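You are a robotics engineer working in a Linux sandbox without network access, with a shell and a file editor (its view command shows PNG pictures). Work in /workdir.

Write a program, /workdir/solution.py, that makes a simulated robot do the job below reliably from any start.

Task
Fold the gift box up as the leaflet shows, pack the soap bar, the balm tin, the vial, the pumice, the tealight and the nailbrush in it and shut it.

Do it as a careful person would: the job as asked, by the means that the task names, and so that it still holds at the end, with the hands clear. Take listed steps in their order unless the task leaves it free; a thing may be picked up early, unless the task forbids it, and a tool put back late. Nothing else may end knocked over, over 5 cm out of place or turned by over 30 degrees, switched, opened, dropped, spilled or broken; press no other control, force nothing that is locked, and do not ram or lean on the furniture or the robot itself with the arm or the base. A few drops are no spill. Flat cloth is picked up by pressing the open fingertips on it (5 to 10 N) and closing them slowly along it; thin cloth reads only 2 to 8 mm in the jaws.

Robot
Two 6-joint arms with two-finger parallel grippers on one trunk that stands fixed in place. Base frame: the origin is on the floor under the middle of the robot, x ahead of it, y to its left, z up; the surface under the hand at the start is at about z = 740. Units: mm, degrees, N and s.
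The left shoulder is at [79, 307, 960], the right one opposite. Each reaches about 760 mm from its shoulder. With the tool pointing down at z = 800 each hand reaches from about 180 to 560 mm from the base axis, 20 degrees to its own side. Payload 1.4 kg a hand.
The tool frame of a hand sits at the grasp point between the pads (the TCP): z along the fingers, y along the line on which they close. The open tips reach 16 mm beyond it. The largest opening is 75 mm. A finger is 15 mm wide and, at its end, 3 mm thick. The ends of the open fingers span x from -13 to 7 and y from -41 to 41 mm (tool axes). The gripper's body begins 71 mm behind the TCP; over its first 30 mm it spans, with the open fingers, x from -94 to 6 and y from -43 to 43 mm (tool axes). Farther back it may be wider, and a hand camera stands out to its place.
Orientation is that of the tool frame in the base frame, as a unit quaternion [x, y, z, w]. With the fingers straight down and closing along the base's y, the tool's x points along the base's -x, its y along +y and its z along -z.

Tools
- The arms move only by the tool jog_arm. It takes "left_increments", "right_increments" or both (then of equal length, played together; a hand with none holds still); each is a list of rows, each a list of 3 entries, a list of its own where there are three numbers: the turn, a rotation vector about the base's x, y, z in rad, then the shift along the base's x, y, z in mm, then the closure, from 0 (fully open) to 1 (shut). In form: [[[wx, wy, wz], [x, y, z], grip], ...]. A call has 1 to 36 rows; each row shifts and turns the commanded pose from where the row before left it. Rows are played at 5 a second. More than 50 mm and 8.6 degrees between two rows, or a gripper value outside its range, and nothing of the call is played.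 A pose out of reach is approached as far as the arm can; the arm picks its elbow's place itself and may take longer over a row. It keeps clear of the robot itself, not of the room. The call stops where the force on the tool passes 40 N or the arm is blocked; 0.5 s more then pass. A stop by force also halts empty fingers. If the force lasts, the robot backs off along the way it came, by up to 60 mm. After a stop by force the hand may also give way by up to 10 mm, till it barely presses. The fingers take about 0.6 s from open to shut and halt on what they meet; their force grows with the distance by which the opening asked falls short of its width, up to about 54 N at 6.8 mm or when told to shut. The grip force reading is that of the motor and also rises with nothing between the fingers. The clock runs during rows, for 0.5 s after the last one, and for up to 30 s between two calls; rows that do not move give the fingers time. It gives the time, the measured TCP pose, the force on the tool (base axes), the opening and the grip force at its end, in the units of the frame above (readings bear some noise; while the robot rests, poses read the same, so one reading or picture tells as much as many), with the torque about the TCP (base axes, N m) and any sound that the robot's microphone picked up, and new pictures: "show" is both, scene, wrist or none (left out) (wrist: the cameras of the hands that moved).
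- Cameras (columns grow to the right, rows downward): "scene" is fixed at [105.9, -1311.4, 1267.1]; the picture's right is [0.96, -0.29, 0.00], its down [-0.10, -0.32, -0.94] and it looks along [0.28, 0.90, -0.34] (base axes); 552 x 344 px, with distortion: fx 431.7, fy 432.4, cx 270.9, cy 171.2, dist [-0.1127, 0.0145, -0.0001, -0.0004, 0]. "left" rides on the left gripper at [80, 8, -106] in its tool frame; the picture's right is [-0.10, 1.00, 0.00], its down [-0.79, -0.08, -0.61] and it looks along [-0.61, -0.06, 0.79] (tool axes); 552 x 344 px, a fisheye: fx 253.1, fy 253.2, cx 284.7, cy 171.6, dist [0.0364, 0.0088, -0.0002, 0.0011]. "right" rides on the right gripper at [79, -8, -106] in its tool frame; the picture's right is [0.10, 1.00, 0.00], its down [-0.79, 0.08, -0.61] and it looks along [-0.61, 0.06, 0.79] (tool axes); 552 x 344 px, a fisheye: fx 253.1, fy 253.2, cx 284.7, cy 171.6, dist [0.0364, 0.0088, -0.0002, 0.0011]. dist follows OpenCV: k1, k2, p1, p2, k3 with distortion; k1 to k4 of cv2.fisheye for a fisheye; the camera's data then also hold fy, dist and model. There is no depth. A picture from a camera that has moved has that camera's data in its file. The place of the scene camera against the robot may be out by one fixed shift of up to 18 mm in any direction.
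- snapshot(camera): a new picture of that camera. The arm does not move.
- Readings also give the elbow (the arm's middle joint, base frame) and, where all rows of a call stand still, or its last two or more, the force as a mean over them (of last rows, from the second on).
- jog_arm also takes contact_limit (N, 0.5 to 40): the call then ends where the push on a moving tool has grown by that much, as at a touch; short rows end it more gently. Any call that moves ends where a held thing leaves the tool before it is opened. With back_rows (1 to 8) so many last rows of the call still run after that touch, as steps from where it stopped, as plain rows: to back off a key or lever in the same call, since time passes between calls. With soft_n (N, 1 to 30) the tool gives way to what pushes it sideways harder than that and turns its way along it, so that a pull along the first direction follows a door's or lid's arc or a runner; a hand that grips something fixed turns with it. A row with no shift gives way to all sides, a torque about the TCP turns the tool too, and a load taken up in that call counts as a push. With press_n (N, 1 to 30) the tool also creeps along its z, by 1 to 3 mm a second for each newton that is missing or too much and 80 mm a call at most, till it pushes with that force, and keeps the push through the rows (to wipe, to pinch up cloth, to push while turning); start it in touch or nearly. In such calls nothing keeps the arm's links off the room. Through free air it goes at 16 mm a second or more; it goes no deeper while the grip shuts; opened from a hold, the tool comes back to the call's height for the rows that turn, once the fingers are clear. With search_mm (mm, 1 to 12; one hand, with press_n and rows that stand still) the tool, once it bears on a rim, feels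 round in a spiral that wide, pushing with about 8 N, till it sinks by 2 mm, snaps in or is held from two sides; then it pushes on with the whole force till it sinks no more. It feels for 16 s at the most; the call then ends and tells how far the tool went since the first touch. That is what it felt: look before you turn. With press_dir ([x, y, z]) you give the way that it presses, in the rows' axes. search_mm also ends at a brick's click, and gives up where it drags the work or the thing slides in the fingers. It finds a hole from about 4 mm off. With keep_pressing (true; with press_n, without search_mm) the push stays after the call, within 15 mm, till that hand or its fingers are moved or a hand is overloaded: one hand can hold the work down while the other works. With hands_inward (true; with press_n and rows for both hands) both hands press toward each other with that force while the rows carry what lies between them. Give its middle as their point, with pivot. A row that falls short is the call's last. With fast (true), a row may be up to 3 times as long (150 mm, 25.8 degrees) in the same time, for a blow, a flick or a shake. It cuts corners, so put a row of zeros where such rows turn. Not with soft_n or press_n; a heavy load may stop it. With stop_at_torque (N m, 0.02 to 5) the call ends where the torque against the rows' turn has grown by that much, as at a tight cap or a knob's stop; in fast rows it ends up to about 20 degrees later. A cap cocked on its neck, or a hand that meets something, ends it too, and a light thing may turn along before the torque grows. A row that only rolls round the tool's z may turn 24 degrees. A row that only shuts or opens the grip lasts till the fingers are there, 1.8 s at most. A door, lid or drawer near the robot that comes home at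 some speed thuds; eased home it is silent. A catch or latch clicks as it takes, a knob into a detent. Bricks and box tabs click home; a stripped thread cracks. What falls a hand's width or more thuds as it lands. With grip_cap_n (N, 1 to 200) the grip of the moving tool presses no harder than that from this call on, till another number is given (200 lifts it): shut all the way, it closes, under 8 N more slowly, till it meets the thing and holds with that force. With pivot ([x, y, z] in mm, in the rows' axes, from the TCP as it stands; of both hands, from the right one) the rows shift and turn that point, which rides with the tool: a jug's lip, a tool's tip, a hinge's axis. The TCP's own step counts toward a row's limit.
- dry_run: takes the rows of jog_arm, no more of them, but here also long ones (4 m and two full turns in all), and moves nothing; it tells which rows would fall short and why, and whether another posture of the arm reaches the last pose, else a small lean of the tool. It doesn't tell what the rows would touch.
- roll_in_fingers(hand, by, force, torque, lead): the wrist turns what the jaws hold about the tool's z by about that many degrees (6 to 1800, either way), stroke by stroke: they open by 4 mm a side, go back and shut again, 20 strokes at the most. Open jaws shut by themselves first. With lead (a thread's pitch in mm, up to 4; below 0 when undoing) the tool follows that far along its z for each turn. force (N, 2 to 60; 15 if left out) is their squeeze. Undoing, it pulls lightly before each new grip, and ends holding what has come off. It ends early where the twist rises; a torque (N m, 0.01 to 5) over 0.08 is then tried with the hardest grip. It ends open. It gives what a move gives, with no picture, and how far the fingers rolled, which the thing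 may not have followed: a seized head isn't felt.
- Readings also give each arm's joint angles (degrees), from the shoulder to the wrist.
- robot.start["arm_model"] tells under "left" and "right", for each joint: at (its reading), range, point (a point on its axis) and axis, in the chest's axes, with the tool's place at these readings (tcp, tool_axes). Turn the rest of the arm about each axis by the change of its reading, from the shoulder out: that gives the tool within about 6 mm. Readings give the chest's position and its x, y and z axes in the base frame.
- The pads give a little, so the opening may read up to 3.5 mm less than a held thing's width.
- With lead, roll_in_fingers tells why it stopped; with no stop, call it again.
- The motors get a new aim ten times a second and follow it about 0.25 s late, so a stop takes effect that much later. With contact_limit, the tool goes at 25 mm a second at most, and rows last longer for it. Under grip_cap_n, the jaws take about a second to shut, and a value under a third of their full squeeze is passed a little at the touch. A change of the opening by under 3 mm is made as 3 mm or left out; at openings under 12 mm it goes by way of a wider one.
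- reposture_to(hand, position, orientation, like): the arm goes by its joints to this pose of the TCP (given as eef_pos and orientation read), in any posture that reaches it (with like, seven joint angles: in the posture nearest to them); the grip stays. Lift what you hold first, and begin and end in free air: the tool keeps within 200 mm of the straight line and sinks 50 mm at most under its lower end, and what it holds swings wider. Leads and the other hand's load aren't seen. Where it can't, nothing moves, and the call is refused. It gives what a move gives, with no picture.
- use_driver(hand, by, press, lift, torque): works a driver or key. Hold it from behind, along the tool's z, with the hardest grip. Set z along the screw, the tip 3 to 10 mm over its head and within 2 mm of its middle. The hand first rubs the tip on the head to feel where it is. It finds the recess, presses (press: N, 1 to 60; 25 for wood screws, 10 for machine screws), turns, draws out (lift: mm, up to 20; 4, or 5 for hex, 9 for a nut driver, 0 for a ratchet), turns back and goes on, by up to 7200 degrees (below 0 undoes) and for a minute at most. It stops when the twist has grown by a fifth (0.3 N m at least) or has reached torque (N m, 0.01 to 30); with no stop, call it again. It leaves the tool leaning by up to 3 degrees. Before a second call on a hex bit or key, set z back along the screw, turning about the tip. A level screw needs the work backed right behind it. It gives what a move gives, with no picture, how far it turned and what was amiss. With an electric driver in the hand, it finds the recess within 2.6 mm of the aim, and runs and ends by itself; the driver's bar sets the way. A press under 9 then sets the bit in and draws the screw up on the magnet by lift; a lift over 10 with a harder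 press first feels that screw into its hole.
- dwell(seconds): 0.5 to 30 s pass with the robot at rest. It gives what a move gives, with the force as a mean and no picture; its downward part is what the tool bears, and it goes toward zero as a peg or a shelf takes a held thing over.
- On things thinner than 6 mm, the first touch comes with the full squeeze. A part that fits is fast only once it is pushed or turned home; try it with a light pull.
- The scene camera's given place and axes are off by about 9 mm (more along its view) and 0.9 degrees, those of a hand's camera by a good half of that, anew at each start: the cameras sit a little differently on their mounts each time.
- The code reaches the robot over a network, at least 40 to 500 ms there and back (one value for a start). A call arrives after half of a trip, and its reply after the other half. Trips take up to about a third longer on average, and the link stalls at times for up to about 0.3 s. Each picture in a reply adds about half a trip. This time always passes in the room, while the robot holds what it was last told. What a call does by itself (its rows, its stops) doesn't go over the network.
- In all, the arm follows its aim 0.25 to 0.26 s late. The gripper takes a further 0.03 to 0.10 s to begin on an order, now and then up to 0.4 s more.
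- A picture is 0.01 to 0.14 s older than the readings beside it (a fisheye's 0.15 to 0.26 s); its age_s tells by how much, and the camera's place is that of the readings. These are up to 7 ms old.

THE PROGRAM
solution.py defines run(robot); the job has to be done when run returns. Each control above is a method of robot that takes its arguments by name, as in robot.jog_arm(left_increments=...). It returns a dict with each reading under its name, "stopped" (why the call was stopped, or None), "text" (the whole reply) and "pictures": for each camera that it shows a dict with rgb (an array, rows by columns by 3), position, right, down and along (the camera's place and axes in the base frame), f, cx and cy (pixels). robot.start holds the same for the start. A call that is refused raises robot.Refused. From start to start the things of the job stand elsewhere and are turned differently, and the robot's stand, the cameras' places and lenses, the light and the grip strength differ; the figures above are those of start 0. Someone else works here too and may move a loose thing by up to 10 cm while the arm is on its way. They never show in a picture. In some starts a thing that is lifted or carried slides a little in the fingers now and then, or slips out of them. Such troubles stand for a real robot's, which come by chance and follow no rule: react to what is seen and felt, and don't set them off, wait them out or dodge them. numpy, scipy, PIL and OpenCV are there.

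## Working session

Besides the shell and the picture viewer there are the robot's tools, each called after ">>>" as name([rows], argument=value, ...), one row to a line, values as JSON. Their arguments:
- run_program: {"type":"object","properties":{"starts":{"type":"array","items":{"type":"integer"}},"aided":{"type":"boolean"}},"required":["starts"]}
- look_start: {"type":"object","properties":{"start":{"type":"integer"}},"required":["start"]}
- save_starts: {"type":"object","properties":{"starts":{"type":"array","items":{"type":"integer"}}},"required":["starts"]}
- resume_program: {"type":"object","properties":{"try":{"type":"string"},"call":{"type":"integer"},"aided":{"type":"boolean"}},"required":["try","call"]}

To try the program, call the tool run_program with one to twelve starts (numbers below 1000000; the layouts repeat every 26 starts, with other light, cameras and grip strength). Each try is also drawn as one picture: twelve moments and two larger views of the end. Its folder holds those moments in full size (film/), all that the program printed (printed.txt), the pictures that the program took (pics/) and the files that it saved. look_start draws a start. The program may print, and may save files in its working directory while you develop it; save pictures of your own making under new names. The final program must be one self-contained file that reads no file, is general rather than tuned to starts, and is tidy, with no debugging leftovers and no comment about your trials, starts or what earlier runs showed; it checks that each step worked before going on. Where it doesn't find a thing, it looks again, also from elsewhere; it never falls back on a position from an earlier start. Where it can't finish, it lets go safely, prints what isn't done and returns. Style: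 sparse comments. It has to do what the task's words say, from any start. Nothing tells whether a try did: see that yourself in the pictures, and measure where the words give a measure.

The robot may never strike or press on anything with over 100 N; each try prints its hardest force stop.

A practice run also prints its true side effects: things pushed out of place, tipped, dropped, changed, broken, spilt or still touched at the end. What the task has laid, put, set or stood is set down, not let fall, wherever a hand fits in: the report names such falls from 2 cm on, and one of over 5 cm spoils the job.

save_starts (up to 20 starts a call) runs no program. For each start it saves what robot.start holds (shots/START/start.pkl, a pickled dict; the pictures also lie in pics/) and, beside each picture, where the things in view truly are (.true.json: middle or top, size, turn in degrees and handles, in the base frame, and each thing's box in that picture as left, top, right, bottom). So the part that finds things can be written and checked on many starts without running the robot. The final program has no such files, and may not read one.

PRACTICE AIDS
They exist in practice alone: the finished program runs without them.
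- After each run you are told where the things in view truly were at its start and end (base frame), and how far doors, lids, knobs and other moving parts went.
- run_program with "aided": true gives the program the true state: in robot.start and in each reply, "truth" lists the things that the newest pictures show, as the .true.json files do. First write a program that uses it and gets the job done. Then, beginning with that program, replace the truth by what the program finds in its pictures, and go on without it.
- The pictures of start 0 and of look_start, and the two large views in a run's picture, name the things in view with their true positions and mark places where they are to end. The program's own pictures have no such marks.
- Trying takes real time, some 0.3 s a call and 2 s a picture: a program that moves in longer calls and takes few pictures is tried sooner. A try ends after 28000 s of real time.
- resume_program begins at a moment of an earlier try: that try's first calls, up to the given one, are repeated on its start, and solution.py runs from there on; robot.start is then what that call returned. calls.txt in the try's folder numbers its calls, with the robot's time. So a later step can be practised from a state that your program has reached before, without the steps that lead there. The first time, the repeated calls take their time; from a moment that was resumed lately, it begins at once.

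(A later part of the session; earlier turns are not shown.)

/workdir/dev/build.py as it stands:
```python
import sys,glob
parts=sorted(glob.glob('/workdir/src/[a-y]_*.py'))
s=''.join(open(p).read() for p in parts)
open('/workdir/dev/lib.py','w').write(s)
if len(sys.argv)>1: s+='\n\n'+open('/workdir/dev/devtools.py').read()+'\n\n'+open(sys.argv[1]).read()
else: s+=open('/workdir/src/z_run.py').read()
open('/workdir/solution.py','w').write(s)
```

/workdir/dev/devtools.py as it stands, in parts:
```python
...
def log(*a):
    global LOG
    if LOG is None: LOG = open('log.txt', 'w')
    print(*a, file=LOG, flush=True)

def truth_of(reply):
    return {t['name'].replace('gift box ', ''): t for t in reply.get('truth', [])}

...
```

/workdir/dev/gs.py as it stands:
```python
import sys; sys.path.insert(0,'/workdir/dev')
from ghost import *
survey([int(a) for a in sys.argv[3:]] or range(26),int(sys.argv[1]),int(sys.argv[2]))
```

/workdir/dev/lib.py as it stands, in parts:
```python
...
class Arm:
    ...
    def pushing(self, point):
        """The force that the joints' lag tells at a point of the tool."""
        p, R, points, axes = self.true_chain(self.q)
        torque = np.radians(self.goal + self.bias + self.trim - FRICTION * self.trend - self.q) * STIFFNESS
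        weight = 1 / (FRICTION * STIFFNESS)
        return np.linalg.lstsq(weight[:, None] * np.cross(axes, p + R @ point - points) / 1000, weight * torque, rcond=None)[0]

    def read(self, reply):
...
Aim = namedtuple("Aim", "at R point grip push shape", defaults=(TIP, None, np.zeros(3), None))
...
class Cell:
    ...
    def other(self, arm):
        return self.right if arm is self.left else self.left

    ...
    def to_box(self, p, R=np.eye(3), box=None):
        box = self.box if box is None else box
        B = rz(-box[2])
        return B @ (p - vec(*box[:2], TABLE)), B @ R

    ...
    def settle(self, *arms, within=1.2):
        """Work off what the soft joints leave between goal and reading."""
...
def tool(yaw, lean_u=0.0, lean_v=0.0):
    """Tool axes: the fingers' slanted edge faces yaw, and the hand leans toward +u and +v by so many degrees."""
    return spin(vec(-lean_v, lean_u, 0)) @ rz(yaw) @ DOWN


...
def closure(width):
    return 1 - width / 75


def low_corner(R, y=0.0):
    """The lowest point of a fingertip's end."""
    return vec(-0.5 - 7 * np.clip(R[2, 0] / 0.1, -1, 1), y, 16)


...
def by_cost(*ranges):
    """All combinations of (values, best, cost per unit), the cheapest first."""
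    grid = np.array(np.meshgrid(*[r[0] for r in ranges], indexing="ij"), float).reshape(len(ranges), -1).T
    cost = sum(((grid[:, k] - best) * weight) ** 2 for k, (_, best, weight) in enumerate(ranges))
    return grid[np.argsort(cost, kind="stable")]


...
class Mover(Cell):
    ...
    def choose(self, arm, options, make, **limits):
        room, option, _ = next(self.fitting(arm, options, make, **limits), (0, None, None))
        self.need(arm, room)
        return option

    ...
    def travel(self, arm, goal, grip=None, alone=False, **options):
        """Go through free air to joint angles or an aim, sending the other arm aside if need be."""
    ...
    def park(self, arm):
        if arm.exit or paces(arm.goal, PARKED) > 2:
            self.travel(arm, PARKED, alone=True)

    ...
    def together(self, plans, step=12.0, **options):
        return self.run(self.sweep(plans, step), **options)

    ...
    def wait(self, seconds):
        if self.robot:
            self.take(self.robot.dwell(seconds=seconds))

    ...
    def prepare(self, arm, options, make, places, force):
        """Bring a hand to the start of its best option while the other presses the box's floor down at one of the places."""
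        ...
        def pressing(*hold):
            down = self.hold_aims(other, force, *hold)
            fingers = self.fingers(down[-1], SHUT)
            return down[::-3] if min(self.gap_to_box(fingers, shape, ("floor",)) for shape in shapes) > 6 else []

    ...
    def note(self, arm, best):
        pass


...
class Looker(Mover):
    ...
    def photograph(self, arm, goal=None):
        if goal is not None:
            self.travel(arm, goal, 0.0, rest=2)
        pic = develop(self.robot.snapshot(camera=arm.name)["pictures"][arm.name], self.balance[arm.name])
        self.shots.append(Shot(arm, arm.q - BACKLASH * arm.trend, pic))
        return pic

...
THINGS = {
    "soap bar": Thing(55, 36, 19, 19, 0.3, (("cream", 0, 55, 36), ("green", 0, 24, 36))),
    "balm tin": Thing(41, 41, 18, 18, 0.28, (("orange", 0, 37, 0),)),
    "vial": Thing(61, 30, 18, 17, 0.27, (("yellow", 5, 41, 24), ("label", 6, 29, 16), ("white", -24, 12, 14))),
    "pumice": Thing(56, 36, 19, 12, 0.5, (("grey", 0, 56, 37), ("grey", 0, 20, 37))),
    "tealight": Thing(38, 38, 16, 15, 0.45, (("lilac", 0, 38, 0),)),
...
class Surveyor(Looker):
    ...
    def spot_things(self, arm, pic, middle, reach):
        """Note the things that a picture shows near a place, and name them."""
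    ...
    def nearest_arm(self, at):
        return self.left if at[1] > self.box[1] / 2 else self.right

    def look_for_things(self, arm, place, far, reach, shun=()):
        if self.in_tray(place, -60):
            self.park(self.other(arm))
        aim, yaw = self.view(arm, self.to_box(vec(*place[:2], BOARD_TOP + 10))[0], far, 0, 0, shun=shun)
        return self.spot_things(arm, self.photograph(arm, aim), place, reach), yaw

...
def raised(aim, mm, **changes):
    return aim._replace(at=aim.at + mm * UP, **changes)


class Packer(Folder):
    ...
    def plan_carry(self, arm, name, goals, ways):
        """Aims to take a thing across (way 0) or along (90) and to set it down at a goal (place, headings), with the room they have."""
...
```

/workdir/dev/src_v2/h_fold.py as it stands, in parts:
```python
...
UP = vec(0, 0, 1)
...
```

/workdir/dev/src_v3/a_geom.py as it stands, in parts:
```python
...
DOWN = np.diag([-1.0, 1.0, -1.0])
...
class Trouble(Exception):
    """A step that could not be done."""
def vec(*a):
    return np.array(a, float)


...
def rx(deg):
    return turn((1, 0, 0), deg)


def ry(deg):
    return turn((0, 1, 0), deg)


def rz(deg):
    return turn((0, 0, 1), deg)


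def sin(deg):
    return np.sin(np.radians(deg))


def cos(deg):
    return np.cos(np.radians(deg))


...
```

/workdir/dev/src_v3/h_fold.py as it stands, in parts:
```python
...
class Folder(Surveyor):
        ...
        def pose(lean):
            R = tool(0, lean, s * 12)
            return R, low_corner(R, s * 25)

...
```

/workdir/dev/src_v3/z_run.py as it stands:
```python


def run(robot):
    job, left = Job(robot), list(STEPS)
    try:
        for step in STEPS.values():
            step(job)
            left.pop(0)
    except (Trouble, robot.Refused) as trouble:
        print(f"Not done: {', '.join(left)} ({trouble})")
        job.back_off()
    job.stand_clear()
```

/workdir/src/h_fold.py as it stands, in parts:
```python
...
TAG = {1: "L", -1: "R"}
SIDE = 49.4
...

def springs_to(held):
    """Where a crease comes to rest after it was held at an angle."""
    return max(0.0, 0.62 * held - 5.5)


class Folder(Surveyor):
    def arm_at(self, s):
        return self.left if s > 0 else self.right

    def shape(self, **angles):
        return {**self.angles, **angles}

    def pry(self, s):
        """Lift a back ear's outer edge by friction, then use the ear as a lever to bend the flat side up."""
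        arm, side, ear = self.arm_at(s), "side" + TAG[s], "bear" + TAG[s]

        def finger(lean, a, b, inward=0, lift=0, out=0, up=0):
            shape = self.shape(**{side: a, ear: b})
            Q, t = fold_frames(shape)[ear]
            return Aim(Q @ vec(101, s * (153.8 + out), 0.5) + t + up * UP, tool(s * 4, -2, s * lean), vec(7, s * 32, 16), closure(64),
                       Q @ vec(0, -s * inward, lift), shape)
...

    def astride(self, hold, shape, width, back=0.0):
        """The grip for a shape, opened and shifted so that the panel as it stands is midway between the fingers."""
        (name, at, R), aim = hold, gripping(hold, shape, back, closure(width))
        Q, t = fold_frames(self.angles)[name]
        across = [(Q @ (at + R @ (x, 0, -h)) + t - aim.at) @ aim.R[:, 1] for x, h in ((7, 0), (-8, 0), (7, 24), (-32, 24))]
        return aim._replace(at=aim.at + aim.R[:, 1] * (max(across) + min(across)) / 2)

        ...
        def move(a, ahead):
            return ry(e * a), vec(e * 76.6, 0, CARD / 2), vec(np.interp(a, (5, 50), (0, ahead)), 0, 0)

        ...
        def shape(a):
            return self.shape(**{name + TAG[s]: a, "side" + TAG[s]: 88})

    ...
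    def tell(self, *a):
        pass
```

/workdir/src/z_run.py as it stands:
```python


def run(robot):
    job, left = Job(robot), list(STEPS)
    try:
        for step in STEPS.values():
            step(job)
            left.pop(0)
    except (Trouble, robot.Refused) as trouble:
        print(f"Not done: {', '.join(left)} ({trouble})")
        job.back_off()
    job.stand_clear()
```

```bash
cd /workdir; python - <<'E'
s=open('src/h_fold.py').read()
a=s.index('    def pry(self, s):'); b=s.index('    def astride(')
new='''    def pry(self, arm, u, e):
        """Lift a flat side's edge with one corner of a fingertip, rocking the tip so that its other corner stays low."""
        def rocked(*step, **more):
            return prying(arm.side, u, e, *step, **more)

        def braced(aims, step, **options):
            drags = [self.pressing._replace(push=self.pressing.push - 0.3 * aim.push * (1, 1, 0)) for aim in aims]
            self.together({arm: aims, self.holder: drags}, step, **options)

        def drawn_in(aim):
            p, R = self.to_box(*arm.pose())
            return arm.side * (aim.at - p - R @ aim.point)[1] if self.robot else 0

        self.move(arm, [rocked(0, out=6, up=h) for h in (16, 5)], 14, rest=1)
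        self.settle(arm)
        self.move(arm, [rocked(0, 0, -0.5, out=6), rocked(0, 1, -1), rocked(0, 3, -2), rocked(0, 5, -1.5)], 3, rest=1)
        self.tell("squeezed", arm, rocked(0).point)
        for stage in (((1, 5, -0.5), (2, 5, 0.3), (4, 5.5, 1.5)), ((6, 7, 2.6), (8, 10, 3.8)), ((12, 12, 4.8), (20, 11, 5)), ((30, 10, 5), (38, 9, 5))):
            aims = [rocked(*step) for step in stage]
            braced(aims, 3, rest=1)
            self.tell(f"pried {drawn_in(aims[-1]):.0f}", arm, aims[-1].point)
            if drawn_in(aims[-1]) > 14:
                braced([rocked(stage[-1][0], out=-10, up=16), rocked(0, out=8, up=30)], 8)
                return False
        braced([rocked(26, 2, 1), rocked(20, out=8), rocked(20, out=12, up=8)], 6)
        return True

    def fold_side(self, s):
        """Pry a side up a little, get a finger under it and swing it well past upright."""
        arm, name, out = self.arm_at(s), "side" + TAG[s], vec(0, s, 0)

        def finger(r, a=0, up=0, along=0, across=0):
            R, ray, normal = tool(0, lean, s * 12), out * cos(a) + UP * sin(a), UP * cos(a) - out * sin(a)
            return Aim(vec(u, s * 106.4, 0.5 + up) + r * ray, R, low_corner(R, s * 25), closure(50), across * normal - along * ray)

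        def swing(a, force):
            return finger(38, a, across=force)._replace(shape=self.shape(**{name: a}))

        def rocking(u, e):
            return [prying(s, u, e, 0, out=8, up=62), prying(s, u, e, 0, 5), prying(s, u, e, 12, 12, 5), prying(s, u, e, 38, 9, 5)]

        def outline(option):
            nonlocal lean
            lean = option
            return rocking(u, e) + [swing(90, 3), swing(165, 9)]

        u, e = self.choose(arm, by_cost(((20, 0, -20, -40, -55), 0, 1), ((-1, 1), -1, 8)), rocking, enough=10)
        lean, = self.prepare(arm, by_cost((range(-45, 16, 5), 10 * e, 1)), outline, [(u, -s * 28), (u, -s * 45)], 18)
        self.note(arm, (0, (u, e), None))
        if self.angles[name] < 13 and not any(self.pry(arm, u + shift, e) for shift in (0, 4, -4, 0)):
            raise Trouble("the finger slips off the side's edge")
        self.move(arm, [finger(SIDE + 6, up=h) for h in (14, 1)], 8)
        self.move(arm, [finger(SIDE, a, -14, 7 - a / 10, 4.2) for a in np.linspace(21, 70, 7)], 7)
        self.tell("up", arm, swing(0, 0).point)
        self.move(arm, [swing(a, a / 18) for a in range(75, 166, 15)], 10)
        self.wait(6)
        self.tell("over", arm)
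        bent = np.linalg.norm(arm.pushing(swing(0, 0).point)) > 7
        self.move(arm, [swing(a, f) for a, f in ((145, 2), (120, 0), (95, 0), (75, 0))] + [finger(15, up=68)], 16)
        if bent:
            self.angles.update({name: 90, "fear" + TAG[s]: -18, "bear" + TAG[s]: -18})

'''
s=s[:a]+new+s[b:]
s=s.replace('''def springs_to(held):''','''def prying(s, u, e, a, along=0, across=0, out=0, up=0):
    """A fingertip's corner on a side's edge at the angle a, the hand rocked toward +u (e = 1) or -u as the edge rises."""
    roll, yaw, lean = np.interp(a, (0, 8), (-2, 25)), np.interp(a, (4, 8), (5, 1)), np.interp(a, (4, 12), (8, 18))
    ray, normal = vec(0, s * cos(a), sin(a)), vec(0, -s * sin(a), cos(a))
    return Aim(vec(u, s * 106.4, 0.5 + up) + (SIDE + out) * ray, rx(-s * lean) @ rz(s * e * yaw) @ ry(e * roll) @ DOWN,
               vec(7.5 * e - 0.5, s * 25, 16), closure(50), across * normal - along * ray)


def springs_to(held):''')
open('src/h_fold.py','w').write(s)
E
python dev/build.py; grep -n "^def rx\|^def ry\|^def rz\|^DOWN" -A3 src/a_geom.py; (OMP_NUM_THREADS=1 python dev/gs.py 1 1 $(seq 0 12) > tmp/ga.txt & OMP_NUM_THREADS=1 python dev/gs.py 1 1 $(seq 13 25) > tmp/gb.txt; wait); cat tmp/ga.txt tmp/gb.txt | cut -c1-200
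```

```text
15:DOWN = np.diag([-1.0, 1.0, -1.0])
16-HANDS = ("left", "right")
17-
18-
--
50:def rx(deg):
51-    return turn((1, 0, 0), deg)
52-
53-
54:def ry(deg):
55-    return turn((0, 1, 0), deg)
56-
57-
58:def rz(deg):
59-    return turn((0, 0, 1), deg)
60-
61-
0 [ 391. -101.   -1.] ok 101s p3 cpu1 |1 r11 r0 l15 l0
1 [362. -56.  -7.] ok 102s p3 cpu1 |1 r11 r0 l15 l0
2 [376. -50. -12.] ok 103s p3 cpu1 |1 r11 r0 l15 l0
3 [342.  39.  22.] ok 101s p3 cpu1 |1 r10 r0 l15 l0
4 [337.  56.  17.] ok 103s p3 cpu2 |1 r10 r0 l14 l0
5 [379. -36. -32.] ok 105s p3 cpu2 |1 r11 r0 l15 l0
6 [379.   0. -10.] ok 102s p3 cpu1 |1 r11 r0 l15 l0
7 [330.  44. -22.] ok 105s p3 cpu2 |1 r11 r0 l13 l0
8 [ 401. -133.   16.] ok 102s p3 cpu1 |1 r11 r0 l15 l0
9 [ 317. -169.   -9.] ok 106s p3 cpu1 |1 r11 r0 l15 l0
10 [361. -64.  -2.] ok 102s p3 cpu1 |1 r11 r0 l15 l0
11 [430. -66. -15.] ok 104s p3 cpu1 |1 r11 r0 l15 l0
12 [364. -45.  11.] ok 102s p3 cpu2 |1 r11 r0 l10 l0
13 [460.  27.  29.] ok 101s p3 cpu2 |1 r11 r0 l15 l0
14 [428. -20.   5.] ok 101s p3 cpu2 |1 r11 r0 l15 l0
15 [404. -22.   3.] ok 100s p3 cpu2 |1 r11 r0 l15 l0
16 [340. -57.  -4.] ok 103s p3 cpu2 |1 r11 r0 l15 l0
17 [390.  77.   4.] ok 100s p3 cpu2 |1 r11 r0 l15 l0
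18 [ 337. -144.    2.] ok 104s p3 cpu2 |1 r11 r0 l15 l0
19 [340.  47.   3.] ok 103s p3 cpu2 |1 r10 r0 l15 l0
20 [ 378. -129.    1.] ok 102s p3 cpu2 |1 r11 r0 l15 l0
21 [390. -24.  14.] ok 100s p3 cpu2 |1 r11 r0 l15 l0
22 [389. -46.  16.] ok 100s p3 cpu2 |1 r11 r0 l15 l0
23 [365.  58. -14.] ok 103s p3 cpu1 |1 r11 r0 l15 l0
24 [ 333. -167.  -13.] ok 104s p3 cpu1 |1 r11 r0 l15 l0
25 [362. -16.  17.] ok 101s p3 cpu1 |1 r11 r0 l15 l0
```

```bash
cd /workdir; cat > dev/e35.py <<'E'
UPTO=2
def after(c):
    rng=np.random.default_rng(int(abs(c.box[0])*10))
    T=truth_of(c.reply)
    for name in THINGS:
        spot=c.spots[name]; arm=c.nearest_arm(spot.at)
        try:
            c.park(c.other(arm))
            if name in ('vial','pumice'): c.look_for_things(arm,spot.at,230,120)
            room,take,put=c.plan_carry(arm,name,[(c.to_box(spot.at)[0],np.arange(-90,91,30))],(0,))
            if take is not None:
                c.travel(arm,raised(take,70),rest=2); c.spot_things(arm,c.photograph(arm),spot.at,60)
        except Trouble as e: log('trouble',e)
E
python dev/build.py dev/e35.py
```

```text
(no output)
```

>>> run_program(starts=[111,113,117,138,123,109], aided=true)

```text
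start 111: the program ran to its end; ended at 246 s after 106 calls; force stops 0; side effects: none; picture: runs/069_start111/film.png
truly, at the start (base frame, mm): gift box middle [330.0, 44.0, 741.0], turned -113.0 degrees; soap bar middle [400.0, 270.0, 757.0], turned -53.0 degrees; gift box inside top [332.0, 43.0, 743.0], turned -113.0 degrees; balm tin middle [471.0, 317.0, 757.0], turned -67.0 degrees; vial middle [542.0, 364.0, 757.0], turned -60.0 degrees; pumice middle [387.0, -276.0, 757.0], turned 61.0 degrees; tealight middle [466.0, -307.0, 756.0], turned 69.0 degrees; nailbrush middle [545.0, -338.0, 757.0], turned 75.0 degrees; gift box right back ear middle [373.0, -116.0, 741.0], turned to 0.0 degrees (shut 90.0, open 0.0); gift box right side middle [280.0, -77.0, 741.0], turned to 0.0 degrees (shut 90.0, open 0.0); gift box right lid wing middle [469.0, -145.0, 741.0], turned to 0.0 degrees (shut 90.0, open 0.0); gift box right front ear middle [186.0, -38.0, 741.0], turned to -0.0 degrees (shut 90.0, open 0.0); gift box back wall middle [424.0, 5.0, 741.0], turned to -0.0 degrees (shut 90.0, open 0.0); gift box lid middle [513.0, -32.0, 741.0], turned to 0.0 degrees (shut 90.0, open 0.0); gift box front wall middle [237.0, 83.0, 741.0], turned to -0.0 degrees (shut 90.0, open 0.0); brush board middle [466.0, -307.0, 744.0], turned 69.0 degrees
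truly, at the end (base frame, mm): gift box middle [330.0, 44.0, 741.0], turned -112.0 degrees; soap bar middle [400.0, 270.0, 757.0], turned -53.0 degrees; gift box inside top [332.0, 43.0, 743.0], turned -112.0 degrees; balm tin middle [471.0, 317.0, 757.0], turned -67.0 degrees; vial middle [542.0, 364.0, 757.0], turned -60.0 degrees; pumice middle [387.0, -276.0, 757.0], turned 61.0 degrees; tealight middle [466.0, -307.0, 756.0], turned 69.0 degrees; nailbrush middle [545.0, -338.0, 757.0], turned 75.0 degrees; gift box left front ear middle [289.0, 195.0, 767.0], turned to -38.3 degrees (shut 90.0, open 0.0); brush board middle [466.0, -307.0, 744.0], turned 69.0 degrees; soap board middle [471.0, 317.0, 744.0], turned -57.0 degrees; gift box left side middle [371.0, 141.0, 766.0], turned to 92.3 degrees (shut 90.0, open 0.0); gift box right back ear middle [378.0, -102.0, 766.0], turned to -18.1 degrees (shut 90.0, open 0.0); gift box left back ear middle [465.0, 121.0, 767.0], turned to -38.3 degrees (shut 90.0, open 0.0); gift box right lid wing middle [470.0, -144.0, 742.0], turned to 0.0 degrees (shut 90.0, open 0.0); muslin middle [505.0, -553.0, 754.0], its own corners [[494.0, -483.0, 741.0], [440.0, -528.0, 741.0], [534.0, -591.0, 767.0], [579.0, -521.0, 741.0]], 22% lying open
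truly, parts that move: gift box right back ear turns from 90 (shut) to 0 (open) degrees: 0 at the start, -41.2 to 0 on the way, -18.1 at the end; gift box right side turns from 90 (shut) to 0 (open) degrees: 0 at the start, 0 to 150.1 on the way, 87.3 at the end; gift box right lid wing turns from 90 (shut) to 0 (open) degrees: 0 at the start, 0 to 0 on the way, 0 at the end; gift box right front ear turns from 90 (shut) to 0 (open) degrees: -0 at the start, -41.3 to -0 on the way, -18.1 at the end; gift box back wall turns from 90 (shut) to 0 (open) degrees: -0 at the start, -0 to 0.1 on the way, 0 at the end; gift box lid turns from 90 (shut) to 0 (open) degrees: 0 at the start, 0 to 0 on the way, -0 at the end; gift box front wall turns from 90 (shut) to 0 (open) degrees: -0 at the start, -0 to -0 on the way, 0 at the end; gift box left front ear turns from 90 (shut) to 0 (open) degrees: -0 at the start, -71.7 to -0 on the way, -38.3 at the end
0:c37t65 1:c88t202

start 113: the program ran to its end; ended at 275 s after 113 calls; force stops 0; side effects: none; picture: runs/069_start113/film.png
truly, at the start (base frame, mm): gift box middle [317.0, -169.0, 741.0], turned -99.0 degrees; soap bar middle [358.0, 175.0, 757.0], turned -107.0 degrees; gift box inside top [318.0, -169.0, 743.0], turned -99.0 degrees; balm tin middle [437.0, 144.0, 757.0], turned -121.0 degrees; vial middle [515.0, 113.0, 757.0], turned -114.0 degrees; pumice middle [521.0, -443.0, 757.0], turned -82.0 degrees; tealight middle [440.0, -466.0, 756.0], turned -74.0 degrees; nailbrush middle [358.0, -489.0, 757.0], turned -68.0 degrees; gift box left front ear middle [236.0, -23.0, 741.0], turned to -0.0 degrees (shut 90.0, open 0.0); gift box left side middle [337.0, -39.0, 741.0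], turned to 0.0 degrees (shut 90.0, open 0.0); gift box front wall middle [217.0, -153.0, 741.0], turned to -0.0 degrees (shut 90.0, open 0.0); gift box wall top middle [189.0, -149.0, 741.0], turned to -0.0 degrees (shut 90.0, open 0.0); gift box inner wall middle [162.0, -145.0, 741.0], turned to -0.0 degrees (shut 90.0, open 0.0); gift box left back ear middle [436.0, -55.0, 741.0], turned to 0.0 degrees (shut 90.0, open 0.0); soap board middle [437.0, 144.0, 744.0], turned -111.0 degrees; gift box back wall middle [417.0, -184.0, 741.0], turned to -0.0 degrees (shut 90.0, open 0.0)
truly, at the end (base frame, mm): gift box middle [317.0, -169.0, 741.0], turned -98.0 degrees; soap bar middle [358.0, 175.0, 757.0], turned -107.0 degrees; gift box inside top [319.0, -169.0, 743.0], turned -98.0 degrees; balm tin middle [437.0, 144.0, 757.0], turned -121.0 degrees; vial middle [515.0, 113.0, 757.0], turned -114.0 degrees; pumice middle [521.0, -443.0, 757.0], turned -82.0 degrees; tealight middle [440.0, -466.0, 756.0], turned -74.0 degrees; nailbrush middle [358.0, -489.0, 757.0], turned -68.0 degrees; gift box right back ear middle [394.0, -303.0, 766.0], turned to -35.1 degrees (shut 90.0, open 0.0); gift box right side middle [302.0, -273.0, 766.0], turned to 91.9 degrees (shut 90.0, open 0.0); yellow t-shirt middle [492.0, 431.0, 773.0], its own corners (two of the hem, then the upper outer ends) [[507.0, 475.0, 741.0], [511.0, 420.0, 741.0], [511.0, 332.0, 741.0], [440.0, 476.0, 741.0]], the middle of its top edge [490.0, 401.0, 797.0], 19% lying open; gift box right front ear middle [203.0, -276.0, 767.0], turned to -35.1 degrees (shut 90.0, open 0.0); brush board middle [440.0, -466.0, 744.0], turned -74.0 degrees; gift box right lid wing middle [498.0, -318.0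, 742.0], turned to 0.0 degrees (shut 90.0, open 0.0); gift box back wall middle [418.0, -184.0, 742.0], turned to 0.1 degrees (shut 90.0, open 0.0); soap board middle [437.0, 144.0, 744.0], turned -111.0 degrees
truly, parts that move: gift box left front ear turns from 90 (shut) to 0 (open) degrees: -0 at the start, -38.4 to -0 on the way, -17.1 at the end; gift box left side turns from 90 (shut) to 0 (open) degrees: 0 at the start, 0 to 149.4 on the way, 87.3 at the end; gift box front wall turns from 90 (shut) to 0 (open) degrees: -0 at the start, -0 to -0 on the way, 0 at the end; gift box wall top turns from 90 (shut) to 0 (open) degrees: -0 at the start, -0 to -0 on the way, -0 at the end; gift box inner wall turns from 90 (shut) to 0 (open) degrees: -0 at the start, -0 to -0 on the way, -0 at the end; gift box left back ear turns from 90 (shut) to 0 (open) degrees: 0 at the start, -38.3 to 0 on the way, -17.1 at the end; gift box back wall turns from 90 (shut) to 0 (open) degrees: -0 at the start, -0 to 0.1 on the way, 0.1 at the end; gift box right front ear turns from 90 (shut) to 0 (open) degrees: -0 at the start, -68.4 to -0 on the way, -35.1 at the end
0:c46t91 1:c95t217

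start 117: the program ran to its end; ended at 326 s after 151 calls; force stops 0; side effects: none; picture: runs/069_start117/film.png
truly, at the start (base frame, mm): gift box middle [460.0, 27.0, 741.0], turned -61.0 degrees; soap bar middle [678.0, 344.0, 757.0], turned 100.0 degrees; gift box inside top [461.0, 27.0, 743.0], turned -61.0 degrees; balm tin middle [593.0, 335.0, 757.0], turned 86.0 degrees; vial middle [509.0, 326.0, 757.0], turned 93.0 degrees; pumice middle [652.0, -252.0, 757.0], turned -62.0 degrees; tealight middle [583.0, -301.0, 756.0], turned -54.0 degrees; nailbrush middle [513.0, -350.0, 757.0], turned -48.0 degrees; yellow t-shirt middle [592.0, 581.0, 773.0], its own corners (two of the hem, then the upper outer ends) [[607.0, 625.0, 741.0], [612.0, 570.0, 741.0], [611.0, 482.0, 741.0], [541.0, 626.0, 741.0]], the middle of its top edge [590.0, 551.0, 797.0], 19% lying open; gift box left side middle [397.0, 141.0, 741.0], turned to 0.0 degrees (shut 90.0, open 0.0); muslin middle [605.0, -553.0, 754.0], its own corners [[594.0, -483.0, 741.0], [540.0, -528.0, 741.0], [634.0, -591.0, 767.0], [679.0, -521.0, 741.0]], 22% lying open; gift box left back ear middle [485.0, 190.0, 741.0], turned to 0.0 degrees (shut 90.0, open 0.0); soap board middle [593.0, 335.0, 744.0], turned 96.0 degrees; brush board middle [583.0, -301.0, 744.0], turned -54.0 degrees; gift box right front ear middle [433.0, -138.0, 741.0], turned to -0.0 degrees (shut 90.0, open 0.0); gift box left front ear middle [307.0, 92.0, 741.0], turned to -0.0 degrees (shut 90.0, open 0.0)
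truly, at the end (base frame, mm): gift box middle [465.0, 19.0, 741.0], turned -60.0 degrees; soap bar middle [678.0, 344.0, 757.0], turned 100.0 degrees; gift box inside top [466.0, 20.0, 743.0], turned -60.0 degrees; balm tin middle [593.0, 335.0, 757.0], turned 86.0 degrees; vial middle [509.0, 326.0, 757.0], turned 93.0 degrees; pumice middle [652.0, -252.0, 757.0], turned -62.0 degrees; tealight middle [583.0, -301.0, 756.0], turned -54.0 degrees; nailbrush middle [513.0, -350.0, 757.0], turned -48.0 degrees; gift box right front ear middle [432.0, -130.0, 765.0], turned to -8.8 degrees (shut 90.0, open 0.0); gift box left back ear middle [488.0, 182.0, 742.0], turned to 0.0 degrees (shut 90.0, open 0.0); gift box left side middle [400.0, 133.0, 742.0], turned to 1.2 degrees (shut 90.0, open 0.0); brush board middle [583.0, -301.0, 744.0], turned -54.0 degrees; soap board middle [593.0, 335.0, 744.0], turned 96.0 degrees; gift box left front ear middle [311.0, 82.0, 742.0], turned to 0.0 degrees (shut 90.0, open 0.0); gift box left lid wing middle [579.0, 223.0, 742.0], turned to 0.0 degrees (shut 90.0, open 0.0); gift box inner wall middle [329.0, -59.0, 742.0], turned to 0.0 degrees (shut 90.0, open 0.0)
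truly, parts that move: gift box left side turns from 90 (shut) to 0 (open) degrees: 0 at the start, 0 to 4.5 on the way, 1.2 at the end; gift box left back ear turns from 90 (shut) to 0 (open) degrees: 0 at the start, 0 to 0 on the way, 0 at the end; gift box right front ear turns from 90 (shut) to 0 (open) degrees: -0 at the start, -22.9 to -0 on the way, -8.8 at the end; gift box left front ear turns from 90 (shut) to 0 (open) degrees: -0 at the start, -0 to -0 on the way, 0 at the end; gift box front wall turns from 90 (shut) to 0 (open) degrees: -0 at the start, -0 to 0.1 on the way, 0.1 at the end; gift box wall top turns from 90 (shut) to 0 (open) degrees: -0 at the start, -0 to -0 on the way, 0 at the end; gift box inner wall turns from 90 (shut) to 0 (open) degrees: -0 at the start, -0 to -0 on the way, 0 at the end; gift box back wall turns from 90 (shut) to 0 (open) degrees: -0 at the start, -0 to 0.1 on the way, 0 at the end
  c82 TROUBLE a move was stopped: stopped in row 7 (left hand): the arm was blocked (hand on something outside); the commanded pose is now the measured one
  c102 TROUBLE a move was stopped: stopped in row 7 (left hand): the arm was blocked (hand on something outside); the commanded pose is now the measured one
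  c122 TROUBLE a move was stopped: stopped in row 7 (left hand): the arm was blocked (hand on something outside); the commanded pose is now the measured one
  c141 TROUBLE a move was stopped: stopped in row 7 (left hand): the arm was blocked (hand on something outside); the commanded pose is now the measured one
FAILED at 1 Trouble('a move was stopped: stopped in row 7 (left hand): the arm was blocked (hand on something outside); the commanded pose is now the measured one')
0:c39t79

start 138: the program ran to its end; ended at 430 s after 177 calls; force stops 0; side effects: none; picture: runs/069_start138/film.png
truly, at the start (base frame, mm): gift box middle [401.0, -133.0, 741.0], turned -74.0 degrees; soap bar middle [419.0, 145.0, 757.0], turned 16.0 degrees; gift box inside top [403.0, -132.0, 743.0], turned -74.0 degrees; balm tin middle [402.0, 228.0, 757.0], turned 2.0 degrees; vial middle [385.0, 311.0, 757.0], turned 9.0 degrees; pumice middle [520.0, -343.0, 757.0], turned -23.0 degrees; tealight middle [499.0, -425.0, 756.0], turned -15.0 degrees; nailbrush middle [477.0, -507.0, 757.0], turned -9.0 degrees; gift box right front ear middle [340.0, -287.0, 741.0], turned to -0.0 degrees (shut 90.0, open 0.0); gift box right side middle [438.0, -259.0, 741.0], turned to 0.0 degrees (shut 90.0, open 0.0); gift box front wall middle [304.0, -161.0, 741.0], turned to -0.0 degrees (shut 90.0, open 0.0); gift box wall top middle [277.0, -169.0, 741.0], turned to -0.0 degrees (shut 90.0, open 0.0); gift box inner wall middle [251.0, -177.0, 741.0], turned to 0.0 degrees (shut 90.0, open 0.0); gift box left front ear middle [266.0, -36.0, 741.0], turned to -0.0 degrees (shut 90.0, open 0.0); gift box right back ear middle [535.0, -230.0, 741.0], turned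 to 0.0 degrees (shut 90.0, open 0.0); gift box left side middle [364.0, -7.0, 741.0], turned to 0.0 degrees (shut 90.0, open 0.0)
truly, at the end (base frame, mm): gift box middle [402.0, -140.0, 741.0], turned -73.0 degrees; soap bar middle [419.0, 145.0, 757.0], turned 16.0 degrees; gift box inside top [404.0, -140.0, 743.0], turned -73.0 degrees; balm tin middle [402.0, 228.0, 757.0], turned 2.0 degrees; vial middle [385.0, 311.0, 757.0], turned 9.0 degrees; pumice middle [520.0, -343.0, 757.0], turned -23.0 degrees; tealight middle [499.0, -425.0, 756.0], turned -15.0 degrees; nailbrush middle [477.0, -507.0, 757.0], turned -9.0 degrees; gift box right front ear middle [338.0, -279.0, 766.0], turned to -13.0 degrees (shut 90.0, open 0.0); gift box right side middle [433.0, -243.0, 766.0], turned to 86.2 degrees (shut 90.0, open 0.0); soap board middle [402.0, 228.0, 744.0], turned 12.0 degrees; yellow t-shirt middle [492.0, 481.0, 773.0], its own corners (two of the hem, then the upper outer ends) [[507.0, 525.0, 741.0], [512.0, 470.0, 741.0], [511.0, 382.0, 741.0], [441.0, 526.0, 741.0]], the middle of its top edge [490.0, 451.0, 797.0], 19% lying open; brush board middle [499.0, -425.0, 744.0], turned -15.0 degrees; gift box wall top middle [278.0, -178.0, 742.0], turned to 0.0 degrees (shut 90.0, open 0.0); gift box front wall middle [305.0, -170.0, 742.0], turned to 0.1 degrees (shut 90.0, open 0.0); gift box inner wall middle [252.0, -186.0, 742.0], turned to 0.0 degrees (shut 90.0, open 0.0)
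truly, parts that move: gift box right front ear turns from 90 (shut) to 0 (open) degrees: -0 at the start, -29.4 to -0 on the way, -13 at the end; gift box right side turns from 90 (shut) to 0 (open) degrees: 0 at the start, 0 to 147.2 on the way, 86.2 at the end; gift box front wall turns from 90 (shut) to 0 (open) degrees: -0 at the start, -0 to 0.1 on the way, 0.1 at the end; gift box wall top turns from 90 (shut) to 0 (open) degrees: -0 at the start, -0 to -0 on the way, 0 at the end; gift box inner wall turns from 90 (shut) to 0 (open) degrees: 0 at the start, 0 to 0 on the way, 0 at the end; gift box left front ear turns from 90 (shut) to 0 (open) degrees: -0 at the start, -0 to -0 on the way, -0 at the end; gift box right back ear turns from 90 (shut) to 0 (open) degrees: 0 at the start, -29.4 to 0 on the way, -13 at the end; gift box left side turns from 90 (shut) to 0 (open) degrees: 0 at the start, -0.3 to 7.6 on the way, 0.3 at the end
  c104 TROUBLE a move was stopped: stopped in row 7 (left hand): the arm was blocked (hand on something outside); the commanded pose is now the measured one
  c126 TROUBLE a move was stopped: stopped in row 7 (left hand): the arm was blocked (hand on something outside); the commanded pose is now the measured one
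  c146 TROUBLE a move was stopped: stopped in row 7 (left hand): the arm was blocked (hand on something outside); the commanded pose is now the measured one
  c167 TROUBLE a move was stopped: stopped in row 6 (left hand): the arm was blocked (hand on something outside); the commanded pose is now the measured one
FAILED at 1 Trouble('a move was stopped: stopped in row 6 (left hand): the arm was blocked (hand on something outside); the commanded pose is now the measured one')
0:c69t153

start 123: the program ran to its end; ended at 232 s after 101 calls; force stops 0; side effects: none; picture: runs/069_start123/film.png
truly, at the start (base frame, mm): gift box middle [340.0, 47.0, 741.0], turned -87.0 degrees; soap bar middle [338.0, 305.0, 757.0], turned -76.0 degrees; gift box inside top [342.0, 47.0, 743.0], turned -87.0 degrees; balm tin middle [421.0, 320.0, 757.0], turned -90.0 degrees; vial middle [504.0, 335.0, 757.0], turned -83.0 degrees; pumice middle [472.0, -416.0, 757.0], turned 176.0 degrees; tealight middle [465.0, -332.0, 756.0], turned -176.0 degrees; nailbrush middle [459.0, -247.0, 757.0], turned -170.0 degrees; gift box right side middle [347.0, -84.0, 741.0], turned to 0.0 degrees (shut 90.0, open 0.0); gift box right back ear middle [448.0, -79.0, 741.0], turned to 0.0 degrees (shut 90.0, open 0.0); gift box right front ear middle [245.0, -89.0, 741.0], turned to -0.0 degrees (shut 90.0, open 0.0); gift box left side middle [334.0, 178.0, 741.0], turned to 0.0 degrees (shut 90.0, open 0.0); gift box left front ear middle [232.0, 172.0, 741.0], turned to -0.0 degrees (shut 90.0, open 0.0); gift box front wall middle [239.0, 42.0, 741.0], turned to -0.0 degrees (shut 90.0, open 0.0); gift box wall top middle [211.0, 40.0, 741.0], turned to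 -0.0 degrees (shut 90.0, open 0.0); gift box left back ear middle [435.0, 182.0, 741.0], turned to 0.0 degrees (shut 90.0, open 0.0)
truly, at the end (base frame, mm): gift box middle [341.0, 46.0, 741.0], turned -88.0 degrees; soap bar middle [338.0, 305.0, 757.0], turned -76.0 degrees; gift box inside top [343.0, 46.0, 743.0], turned -88.0 degrees; balm tin middle [421.0, 320.0, 757.0], turned -90.0 degrees; vial middle [504.0, 335.0, 757.0], turned -83.0 degrees; pumice middle [472.0, -416.0, 757.0], turned 176.0 degrees; tealight middle [465.0, -332.0, 756.0], turned -176.0 degrees; nailbrush middle [459.0, -247.0, 757.0], turned -170.0 degrees; soap board middle [421.0, 320.0, 744.0], turned -80.0 degrees; brush board middle [465.0, -332.0, 744.0], turned -176.0 degrees; gift box left side middle [336.0, 154.0, 766.0], turned to 86.7 degrees (shut 90.0, open 0.0); gift box left back ear middle [436.0, 165.0, 766.0], turned to -14.5 degrees (shut 90.0, open 0.0); gift box left front ear middle [235.0, 157.0, 766.0], turned to -14.5 degrees (shut 90.0, open 0.0); yellow t-shirt middle [492.0, 581.0, 773.0], its own corners (two of the hem, then the upper outer ends) [[507.0, 625.0, 741.0], [512.0, 570.0, 741.0], [511.0, 482.0, 741.0], [441.0, 626.0, 741.0]], the middle of its top edge [490.0, 551.0, 797.0], 19% lying open; muslin middle [505.0, -553.0, 754.0], its own corners [[494.0, -483.0, 741.0], [440.0, -528.0, 741.0], [534.0, -591.0, 767.0], [579.0, -521.0, 741.0]], 22% lying open; gift box right front ear middle [247.0, -78.0, 766.0], turned to -25.8 degrees (shut 90.0, open 0.0)
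truly, parts that move: gift box right side turns from 90 (shut) to 0 (open) degrees: 0 at the start, 0 to 153.9 on the way, 88.8 at the end; gift box right back ear turns from 90 (shut) to 0 (open) degrees: 0 at the start, -54.4 to 0 on the way, -25.8 at the end; gift box right front ear turns from 90 (shut) to 0 (open) degrees: -0 at the start, -54.5 to -0 on the way, -25.8 at the end; gift box left side turns from 90 (shut) to 0 (open) degrees: 0 at the start, 0 to 147.8 on the way, 86.7 at the end; gift box left front ear turns from 90 (shut) to 0 (open) degrees: -0 at the start, -32 to -0 on the way, -14.5 at the end; gift box front wall turns from 90 (shut) to 0 (open) degrees: -0 at the start, -0 to -0 on the way, 0 at the end; gift box wall top turns from 90 (shut) to 0 (open) degrees: -0 at the start, -0 to -0 on the way, -0 at the end; gift box left back ear turns from 90 (shut) to 0 (open) degrees: 0 at the start, -31.9 to 0.1 on the way, -14.5 at the end
0:c37t68 1:c83t185

start 109: the program ran to its end; ended at 271 s after 127 calls; force stops 0; side effects: none; picture: runs/069_start109/film.png
truly, at the start (base frame, mm): gift box middle [379.0, -36.0, 741.0], turned -122.0 degrees; soap bar middle [542.0, 309.0, 757.0], turned 130.0 degrees; gift box inside top [380.0, -37.0, 743.0], turned -122.0 degrees; balm tin middle [473.0, 259.0, 757.0], turned 116.0 degrees; vial middle [404.0, 210.0, 757.0], turned 123.0 degrees; pumice middle [522.0, -411.0, 757.0], turned -121.0 degrees; tealight middle [443.0, -377.0, 756.0], turned -113.0 degrees; nailbrush middle [365.0, -344.0, 757.0], turned -107.0 degrees; gift box right side middle [309.0, -147.0, 741.0], turned to 0.0 degrees (shut 90.0, open 0.0); gift box right front ear middle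 [223.0, -92.0, 741.0], turned to -0.0 degrees (shut 90.0, open 0.0); gift box right back ear middle [395.0, -200.0, 741.0], turned to 0.0 degrees (shut 90.0, open 0.0); yellow t-shirt middle [492.0, 531.0, 773.0], its own corners (two of the hem, then the upper outer ends) [[507.0, 575.0, 741.0], [512.0, 520.0, 741.0], [511.0, 432.0, 741.0], [441.0, 576.0, 741.0]], the middle of its top edge [490.0, 501.0, 797.0], 19% lying open; gift box front wall middle [293.0, 18.0, 741.0], turned to -0.0 degrees (shut 90.0, open 0.0); gift box back wall middle [465.0, -90.0, 741.0], turned to -0.0 degrees (shut 90.0, open 0.0); gift box wall top middle [269.0, 33.0, 741.0], turned to -0.0 degrees (shut 90.0, open 0.0); gift box inner wall middle [246.0, 47.0, 741.0], turned to -0.0 degrees (shut 90.0, open 0.0)
truly, at the end (base frame, mm): gift box middle [379.0, -36.0, 741.0], turned -122.0 degrees; soap bar middle [542.0, 309.0, 757.0], turned 130.0 degrees; gift box inside top [381.0, -37.0, 743.0], turned -122.0 degrees; balm tin middle [473.0, 259.0, 757.0], turned 116.0 degrees; vial middle [404.0, 210.0, 757.0], turned 123.0 degrees; pumice middle [522.0, -411.0, 757.0], turned -121.0 degrees; tealight middle [443.0, -377.0, 756.0], turned -113.0 degrees; nailbrush middle [365.0, -344.0, 757.0], turned -107.0 degrees; brush board middle [443.0, -377.0, 744.0], turned -113.0 degrees; gift box right back ear middle [402.0, -187.0, 766.0], turned to -17.6 degrees (shut 90.0, open 0.0); soap board middle [473.0, 259.0, 744.0], turned 126.0 degrees; gift box right lid wing middle [485.0, -244.0, 742.0], turned to 0.0 degrees (shut 90.0, open 0.0); yellow t-shirt middle [492.0, 531.0, 773.0], its own corners (two of the hem, then the upper outer ends) [[507.0, 575.0, 741.0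], [512.0, 520.0, 741.0], [511.0, 432.0, 741.0], [441.0, 576.0, 741.0]], the middle of its top edge [490.0, 501.0, 797.0], 19% lying open; gift box right side middle [322.0, -127.0, 766.0], turned to 87.2 degrees (shut 90.0, open 0.0); gift box left front ear middle [352.0, 114.0, 765.0], turned to -8.8 degrees (shut 90.0, open 0.0); gift box right front ear middle [232.0, -81.0, 766.0], turned to -17.7 degrees (shut 90.0, open 0.0)
truly, parts that move: gift box right side turns from 90 (shut) to 0 (open) degrees: 0 at the start, 0 to 150 on the way, 87.2 at the end; gift box right front ear turns from 90 (shut) to 0 (open) degrees: -0 at the start, -40.6 to -0 on the way, -17.7 at the end; gift box right back ear turns from 90 (shut) to 0 (open) degrees: 0 at the start, -40.5 to 0 on the way, -17.6 at the end; gift box front wall turns from 90 (shut) to 0 (open) degrees: -0 at the start, -0 to -0 on the way, 0 at the end; gift box back wall turns from 90 (shut) to 0 (open) degrees: -0 at the start, -0 to 0.1 on the way, 0.1 at the end; gift box wall top turns from 90 (shut) to 0 (open) degrees: -0 at the start, -0 to -0 on the way, -0 at the end; gift box inner wall turns from 90 (shut) to 0 (open) degrees: -0 at the start, -0 to -0 on the way, -0 at the end; gift box left front ear turns from 90 (shut) to 0 (open) degrees: -0 at the start, -23.2 to -0 on the way, -8.8 at the end
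0:c37t67 1:c109t227
```

```bash
cd /workdir; for s in 111 113 123; do echo == $s; sed -n '/===== 1/,/CHECKP/p' runs/069_start$s/log.txt | grep -v saw | cut -c1-150 | sed 's/box\[[^]]*\]//'; done
```

```text
== 111
===== 1 fold up the sides
 plan right [10] [0, 45, 0, -15, 30] 11
 plan right [0, 1] None 0
squeezed t91 c48 r tip[4,-152,-1] lag[4,4,-1] P[-0.3,4.0,0.6] w50.5  
pried 4 t93 c49 r tip[3,-152,3] lag[3,4,-1] P[-0.3,4.9,1.8] w50.5 sideR=4
pried 5 t95 c50 r tip[4,-150,9] lag[4,5,2] P[-1.0,9.7,1.2] w50.9  sideR=10
pried 4 t97 c51 r tip[4,-149,15] lag[4,4,-3] P[-0.8,11.3,1.3] w50.9 sideR=16
pried 2 t99 c52 r tip[5,-143,28] lag[5,2,-3] P[-0.7,10.2,-0.9] w50.5  sideR=34
up t107 c55 r tip[3,-131,33] lag[3,-7,0] P[-1.7,5.6,-1.3] w50.5 sideR=55
over t116 c57 r tip[-3,-45,25] lag[3,0,8] P[-0.9,5.1,-12.4] w50.2 sideR=150 fearR=-41 bearR=-41
 plan left [-30] [0, -45, -20, 15, 20] 6
 plan left [0, -1] None 0
squeezed t164 c73 l tip[-1,154,-0] lag[-1,-1,-1] P[-0.0,-4.3,-0.7] w50.2 sideR=87 fearR=-18 bearR=-18
pried 3 t166 c74 l tip[-0,153,4] lag[-0,-3,0] P[0.2,-5.1,0.6] w50.2 sideL=3
pried 4 t168 c75 l tip[1,151,9] lag[1,-4,2] P[0.7,-9.8,0.7] w50.5 sideL=7
pried 5 t170 c76 l tip[-0,148,18] lag[-0,-5,1] P[0.7,-11.5,-1.4] w50.5  sideL=18
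pried 1 t172 c77 l tip[-0,144,30] lag[-0,-1,-1] P[-0.0,-9.8,-1.2] w50.5 sideL=33
up t180 c80 l tip[2,126,36] lag[2,3,3] P[1.9,-4.6,-2.3] w50.2 sideL=63
over t189 c82 l tip[4,45,23] lag[-1,-0,4] P[2.4,-3.9,-13.4] w49.8  sideL=159 fearL=-72 bearL=-72
CHECKPOINT 01 call 88
== 113
===== 1 fold up the sides
 plan right [10] [0, 28, 0, -15, 30] 11
 plan right [0, 1] None 0
squeezed t116 c56 r tip[1,-154,-0] lag[1,2,-1] P[0.1,4.2,-0.5] w50.4  
pried 2 t119 c57 r tip[-1,-153,4] lag[-1,2,-0] P[-0.0,4.9,0.9] w50.4 sideR=3
pried 4 t121 c58 r tip[-1,-152,10] lag[-1,4,2] P[-0.6,9.5,1.1] w50.9 sideR=9
pried 3 t123 c59 r tip[1,-150,15] lag[1,3,-2] P[-0.2,11.4,1.2] w51.1  sideR=15
pried -1 t125 c60 r tip[2,-146,26] lag[2,-1,-5] P[0.4,10.3,-0.1] w50.9  sideR=29
up t134 c63 r tip[-2,-129,36] lag[-2,-6,3] P[-0.1,6.0,-0.3] w50.4  sideR=58
over t144 c65 r tip[-7,-44,23] lag[-0,1,6] P[-0.7,4.0,-13.3] w49.9 sideR=158 fearR=-68 bearR=-68
 plan left [-10] [0, -45, 0, 0, 20] 15
 plan left [0, -1] None 0
squeezed t178 c80 l tip[1,154,-0] lag[1,-1,-1] P[0.5,-4.8,-2.4] w50.6 sideR=92 fearR=-35 bearR=-35
pried 2 t180 c81 l tip[0,154,3] lag[0,-2,-1] P[0.1,-5.2,1.4] w50.6 sideL=3
pried 4 t182 c82 l tip[-0,152,7] lag[-0,-4,-0] P[0.4,-9.2,2.2] w50.9 sideL=7
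pried 3 t184 c83 l tip[-2,149,15] lag[-2,-3,-3] P[-1.3,-9.1,4.1] w51.1 sideL=15
pried -2 t187 c84 l tip[-1,147,24] lag[-1,2,-7] P[-1.3,-9.3,1.9] w50.9  sideL=27
up t195 c87 l tip[1,135,35] lag[1,11,3] P[0.1,-5.9,-0.6] w50.6  sideL=52
over t204 c89 l tip[7,46,29] lag[1,0,13] P[1.2,-4.7,-12.6] w49.9 sideL=149 bearL=-38 fearL=-38
CHECKPOINT 01 call 95
== 123
===== 1 fold up the sides
 plan right [-10] [0, 45, 0, 0, 20] 10
 plan right [0, -1] None 0
squeezed t92 c46 r tip[1,-152,0] lag[1,4,-0] P[-0.0,4.0,-1.0] w50.4  
pried 4 t94 c47 r tip[1,-151,5] lag[1,4,1] P[0.1,4.9,1.0] w50.4 sideR=4
pried 6 t96 c48 r tip[1,-149,9] lag[1,6,2] P[0.5,9.8,1.5] w50.8 sideR=7
pried 6 t98 c49 r tip[0,-147,18] lag[0,6,1] P[-1.1,10.7,2.9] w50.8 sideR=18
pried 3 t100 c50 r tip[0,-143,30] lag[0,3,-1] P[-0.6,9.3,0.1] w50.8 sideR=34
up t108 c53 r tip[1,-130,33] lag[1,-7,-0] P[-0.1,5.1,0.2] w50.4 sideR=55
over t117 c55 r tip[6,-44,25] lag[0,2,8] P[1.5,4.5,-12.9] w50.0 sideR=154 bearR=-54 fearR=-54
 plan left [10] [0, -45, 0, -15, 20] 15
 plan left [0, 1] None 0
squeezed t146 c68 l tip[1,154,-0] lag[1,-2,-1] P[0.1,-4.5,-1.2] w50.8 sideR=89 fearR=-26 bearR=-26
pried 2 t148 c69 l tip[-0,154,4] lag[-0,-2,0] P[0.0,-5.1,1.1] w50.8 sideL=4
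pried 3 t151 c70 l tip[-1,152,11] lag[-1,-3,4] P[-0.3,-9.9,0.8] w51.4 sideL=11
pried 2 t152 c71 l tip[-0,151,15] lag[-0,-2,-2] P[-0.1,-11.5,1.8] w51.4  sideL=15
pried -2 t155 c72 l tip[2,148,24] lag[2,2,-7] P[0.4,-10.5,0.6] w51.4  sideL=27
up t163 c75 l tip[1,133,34] lag[1,10,1] P[-0.7,-6.5,0.1] w51.1 sideL=53
over t172 c77 l tip[-7,47,28] lag[-0,2,11] P[-0.3,-4.9,-13.3] w50.4 sideL=148 fearL=-32 bearL=-32
CHECKPOINT 01 call 83
```

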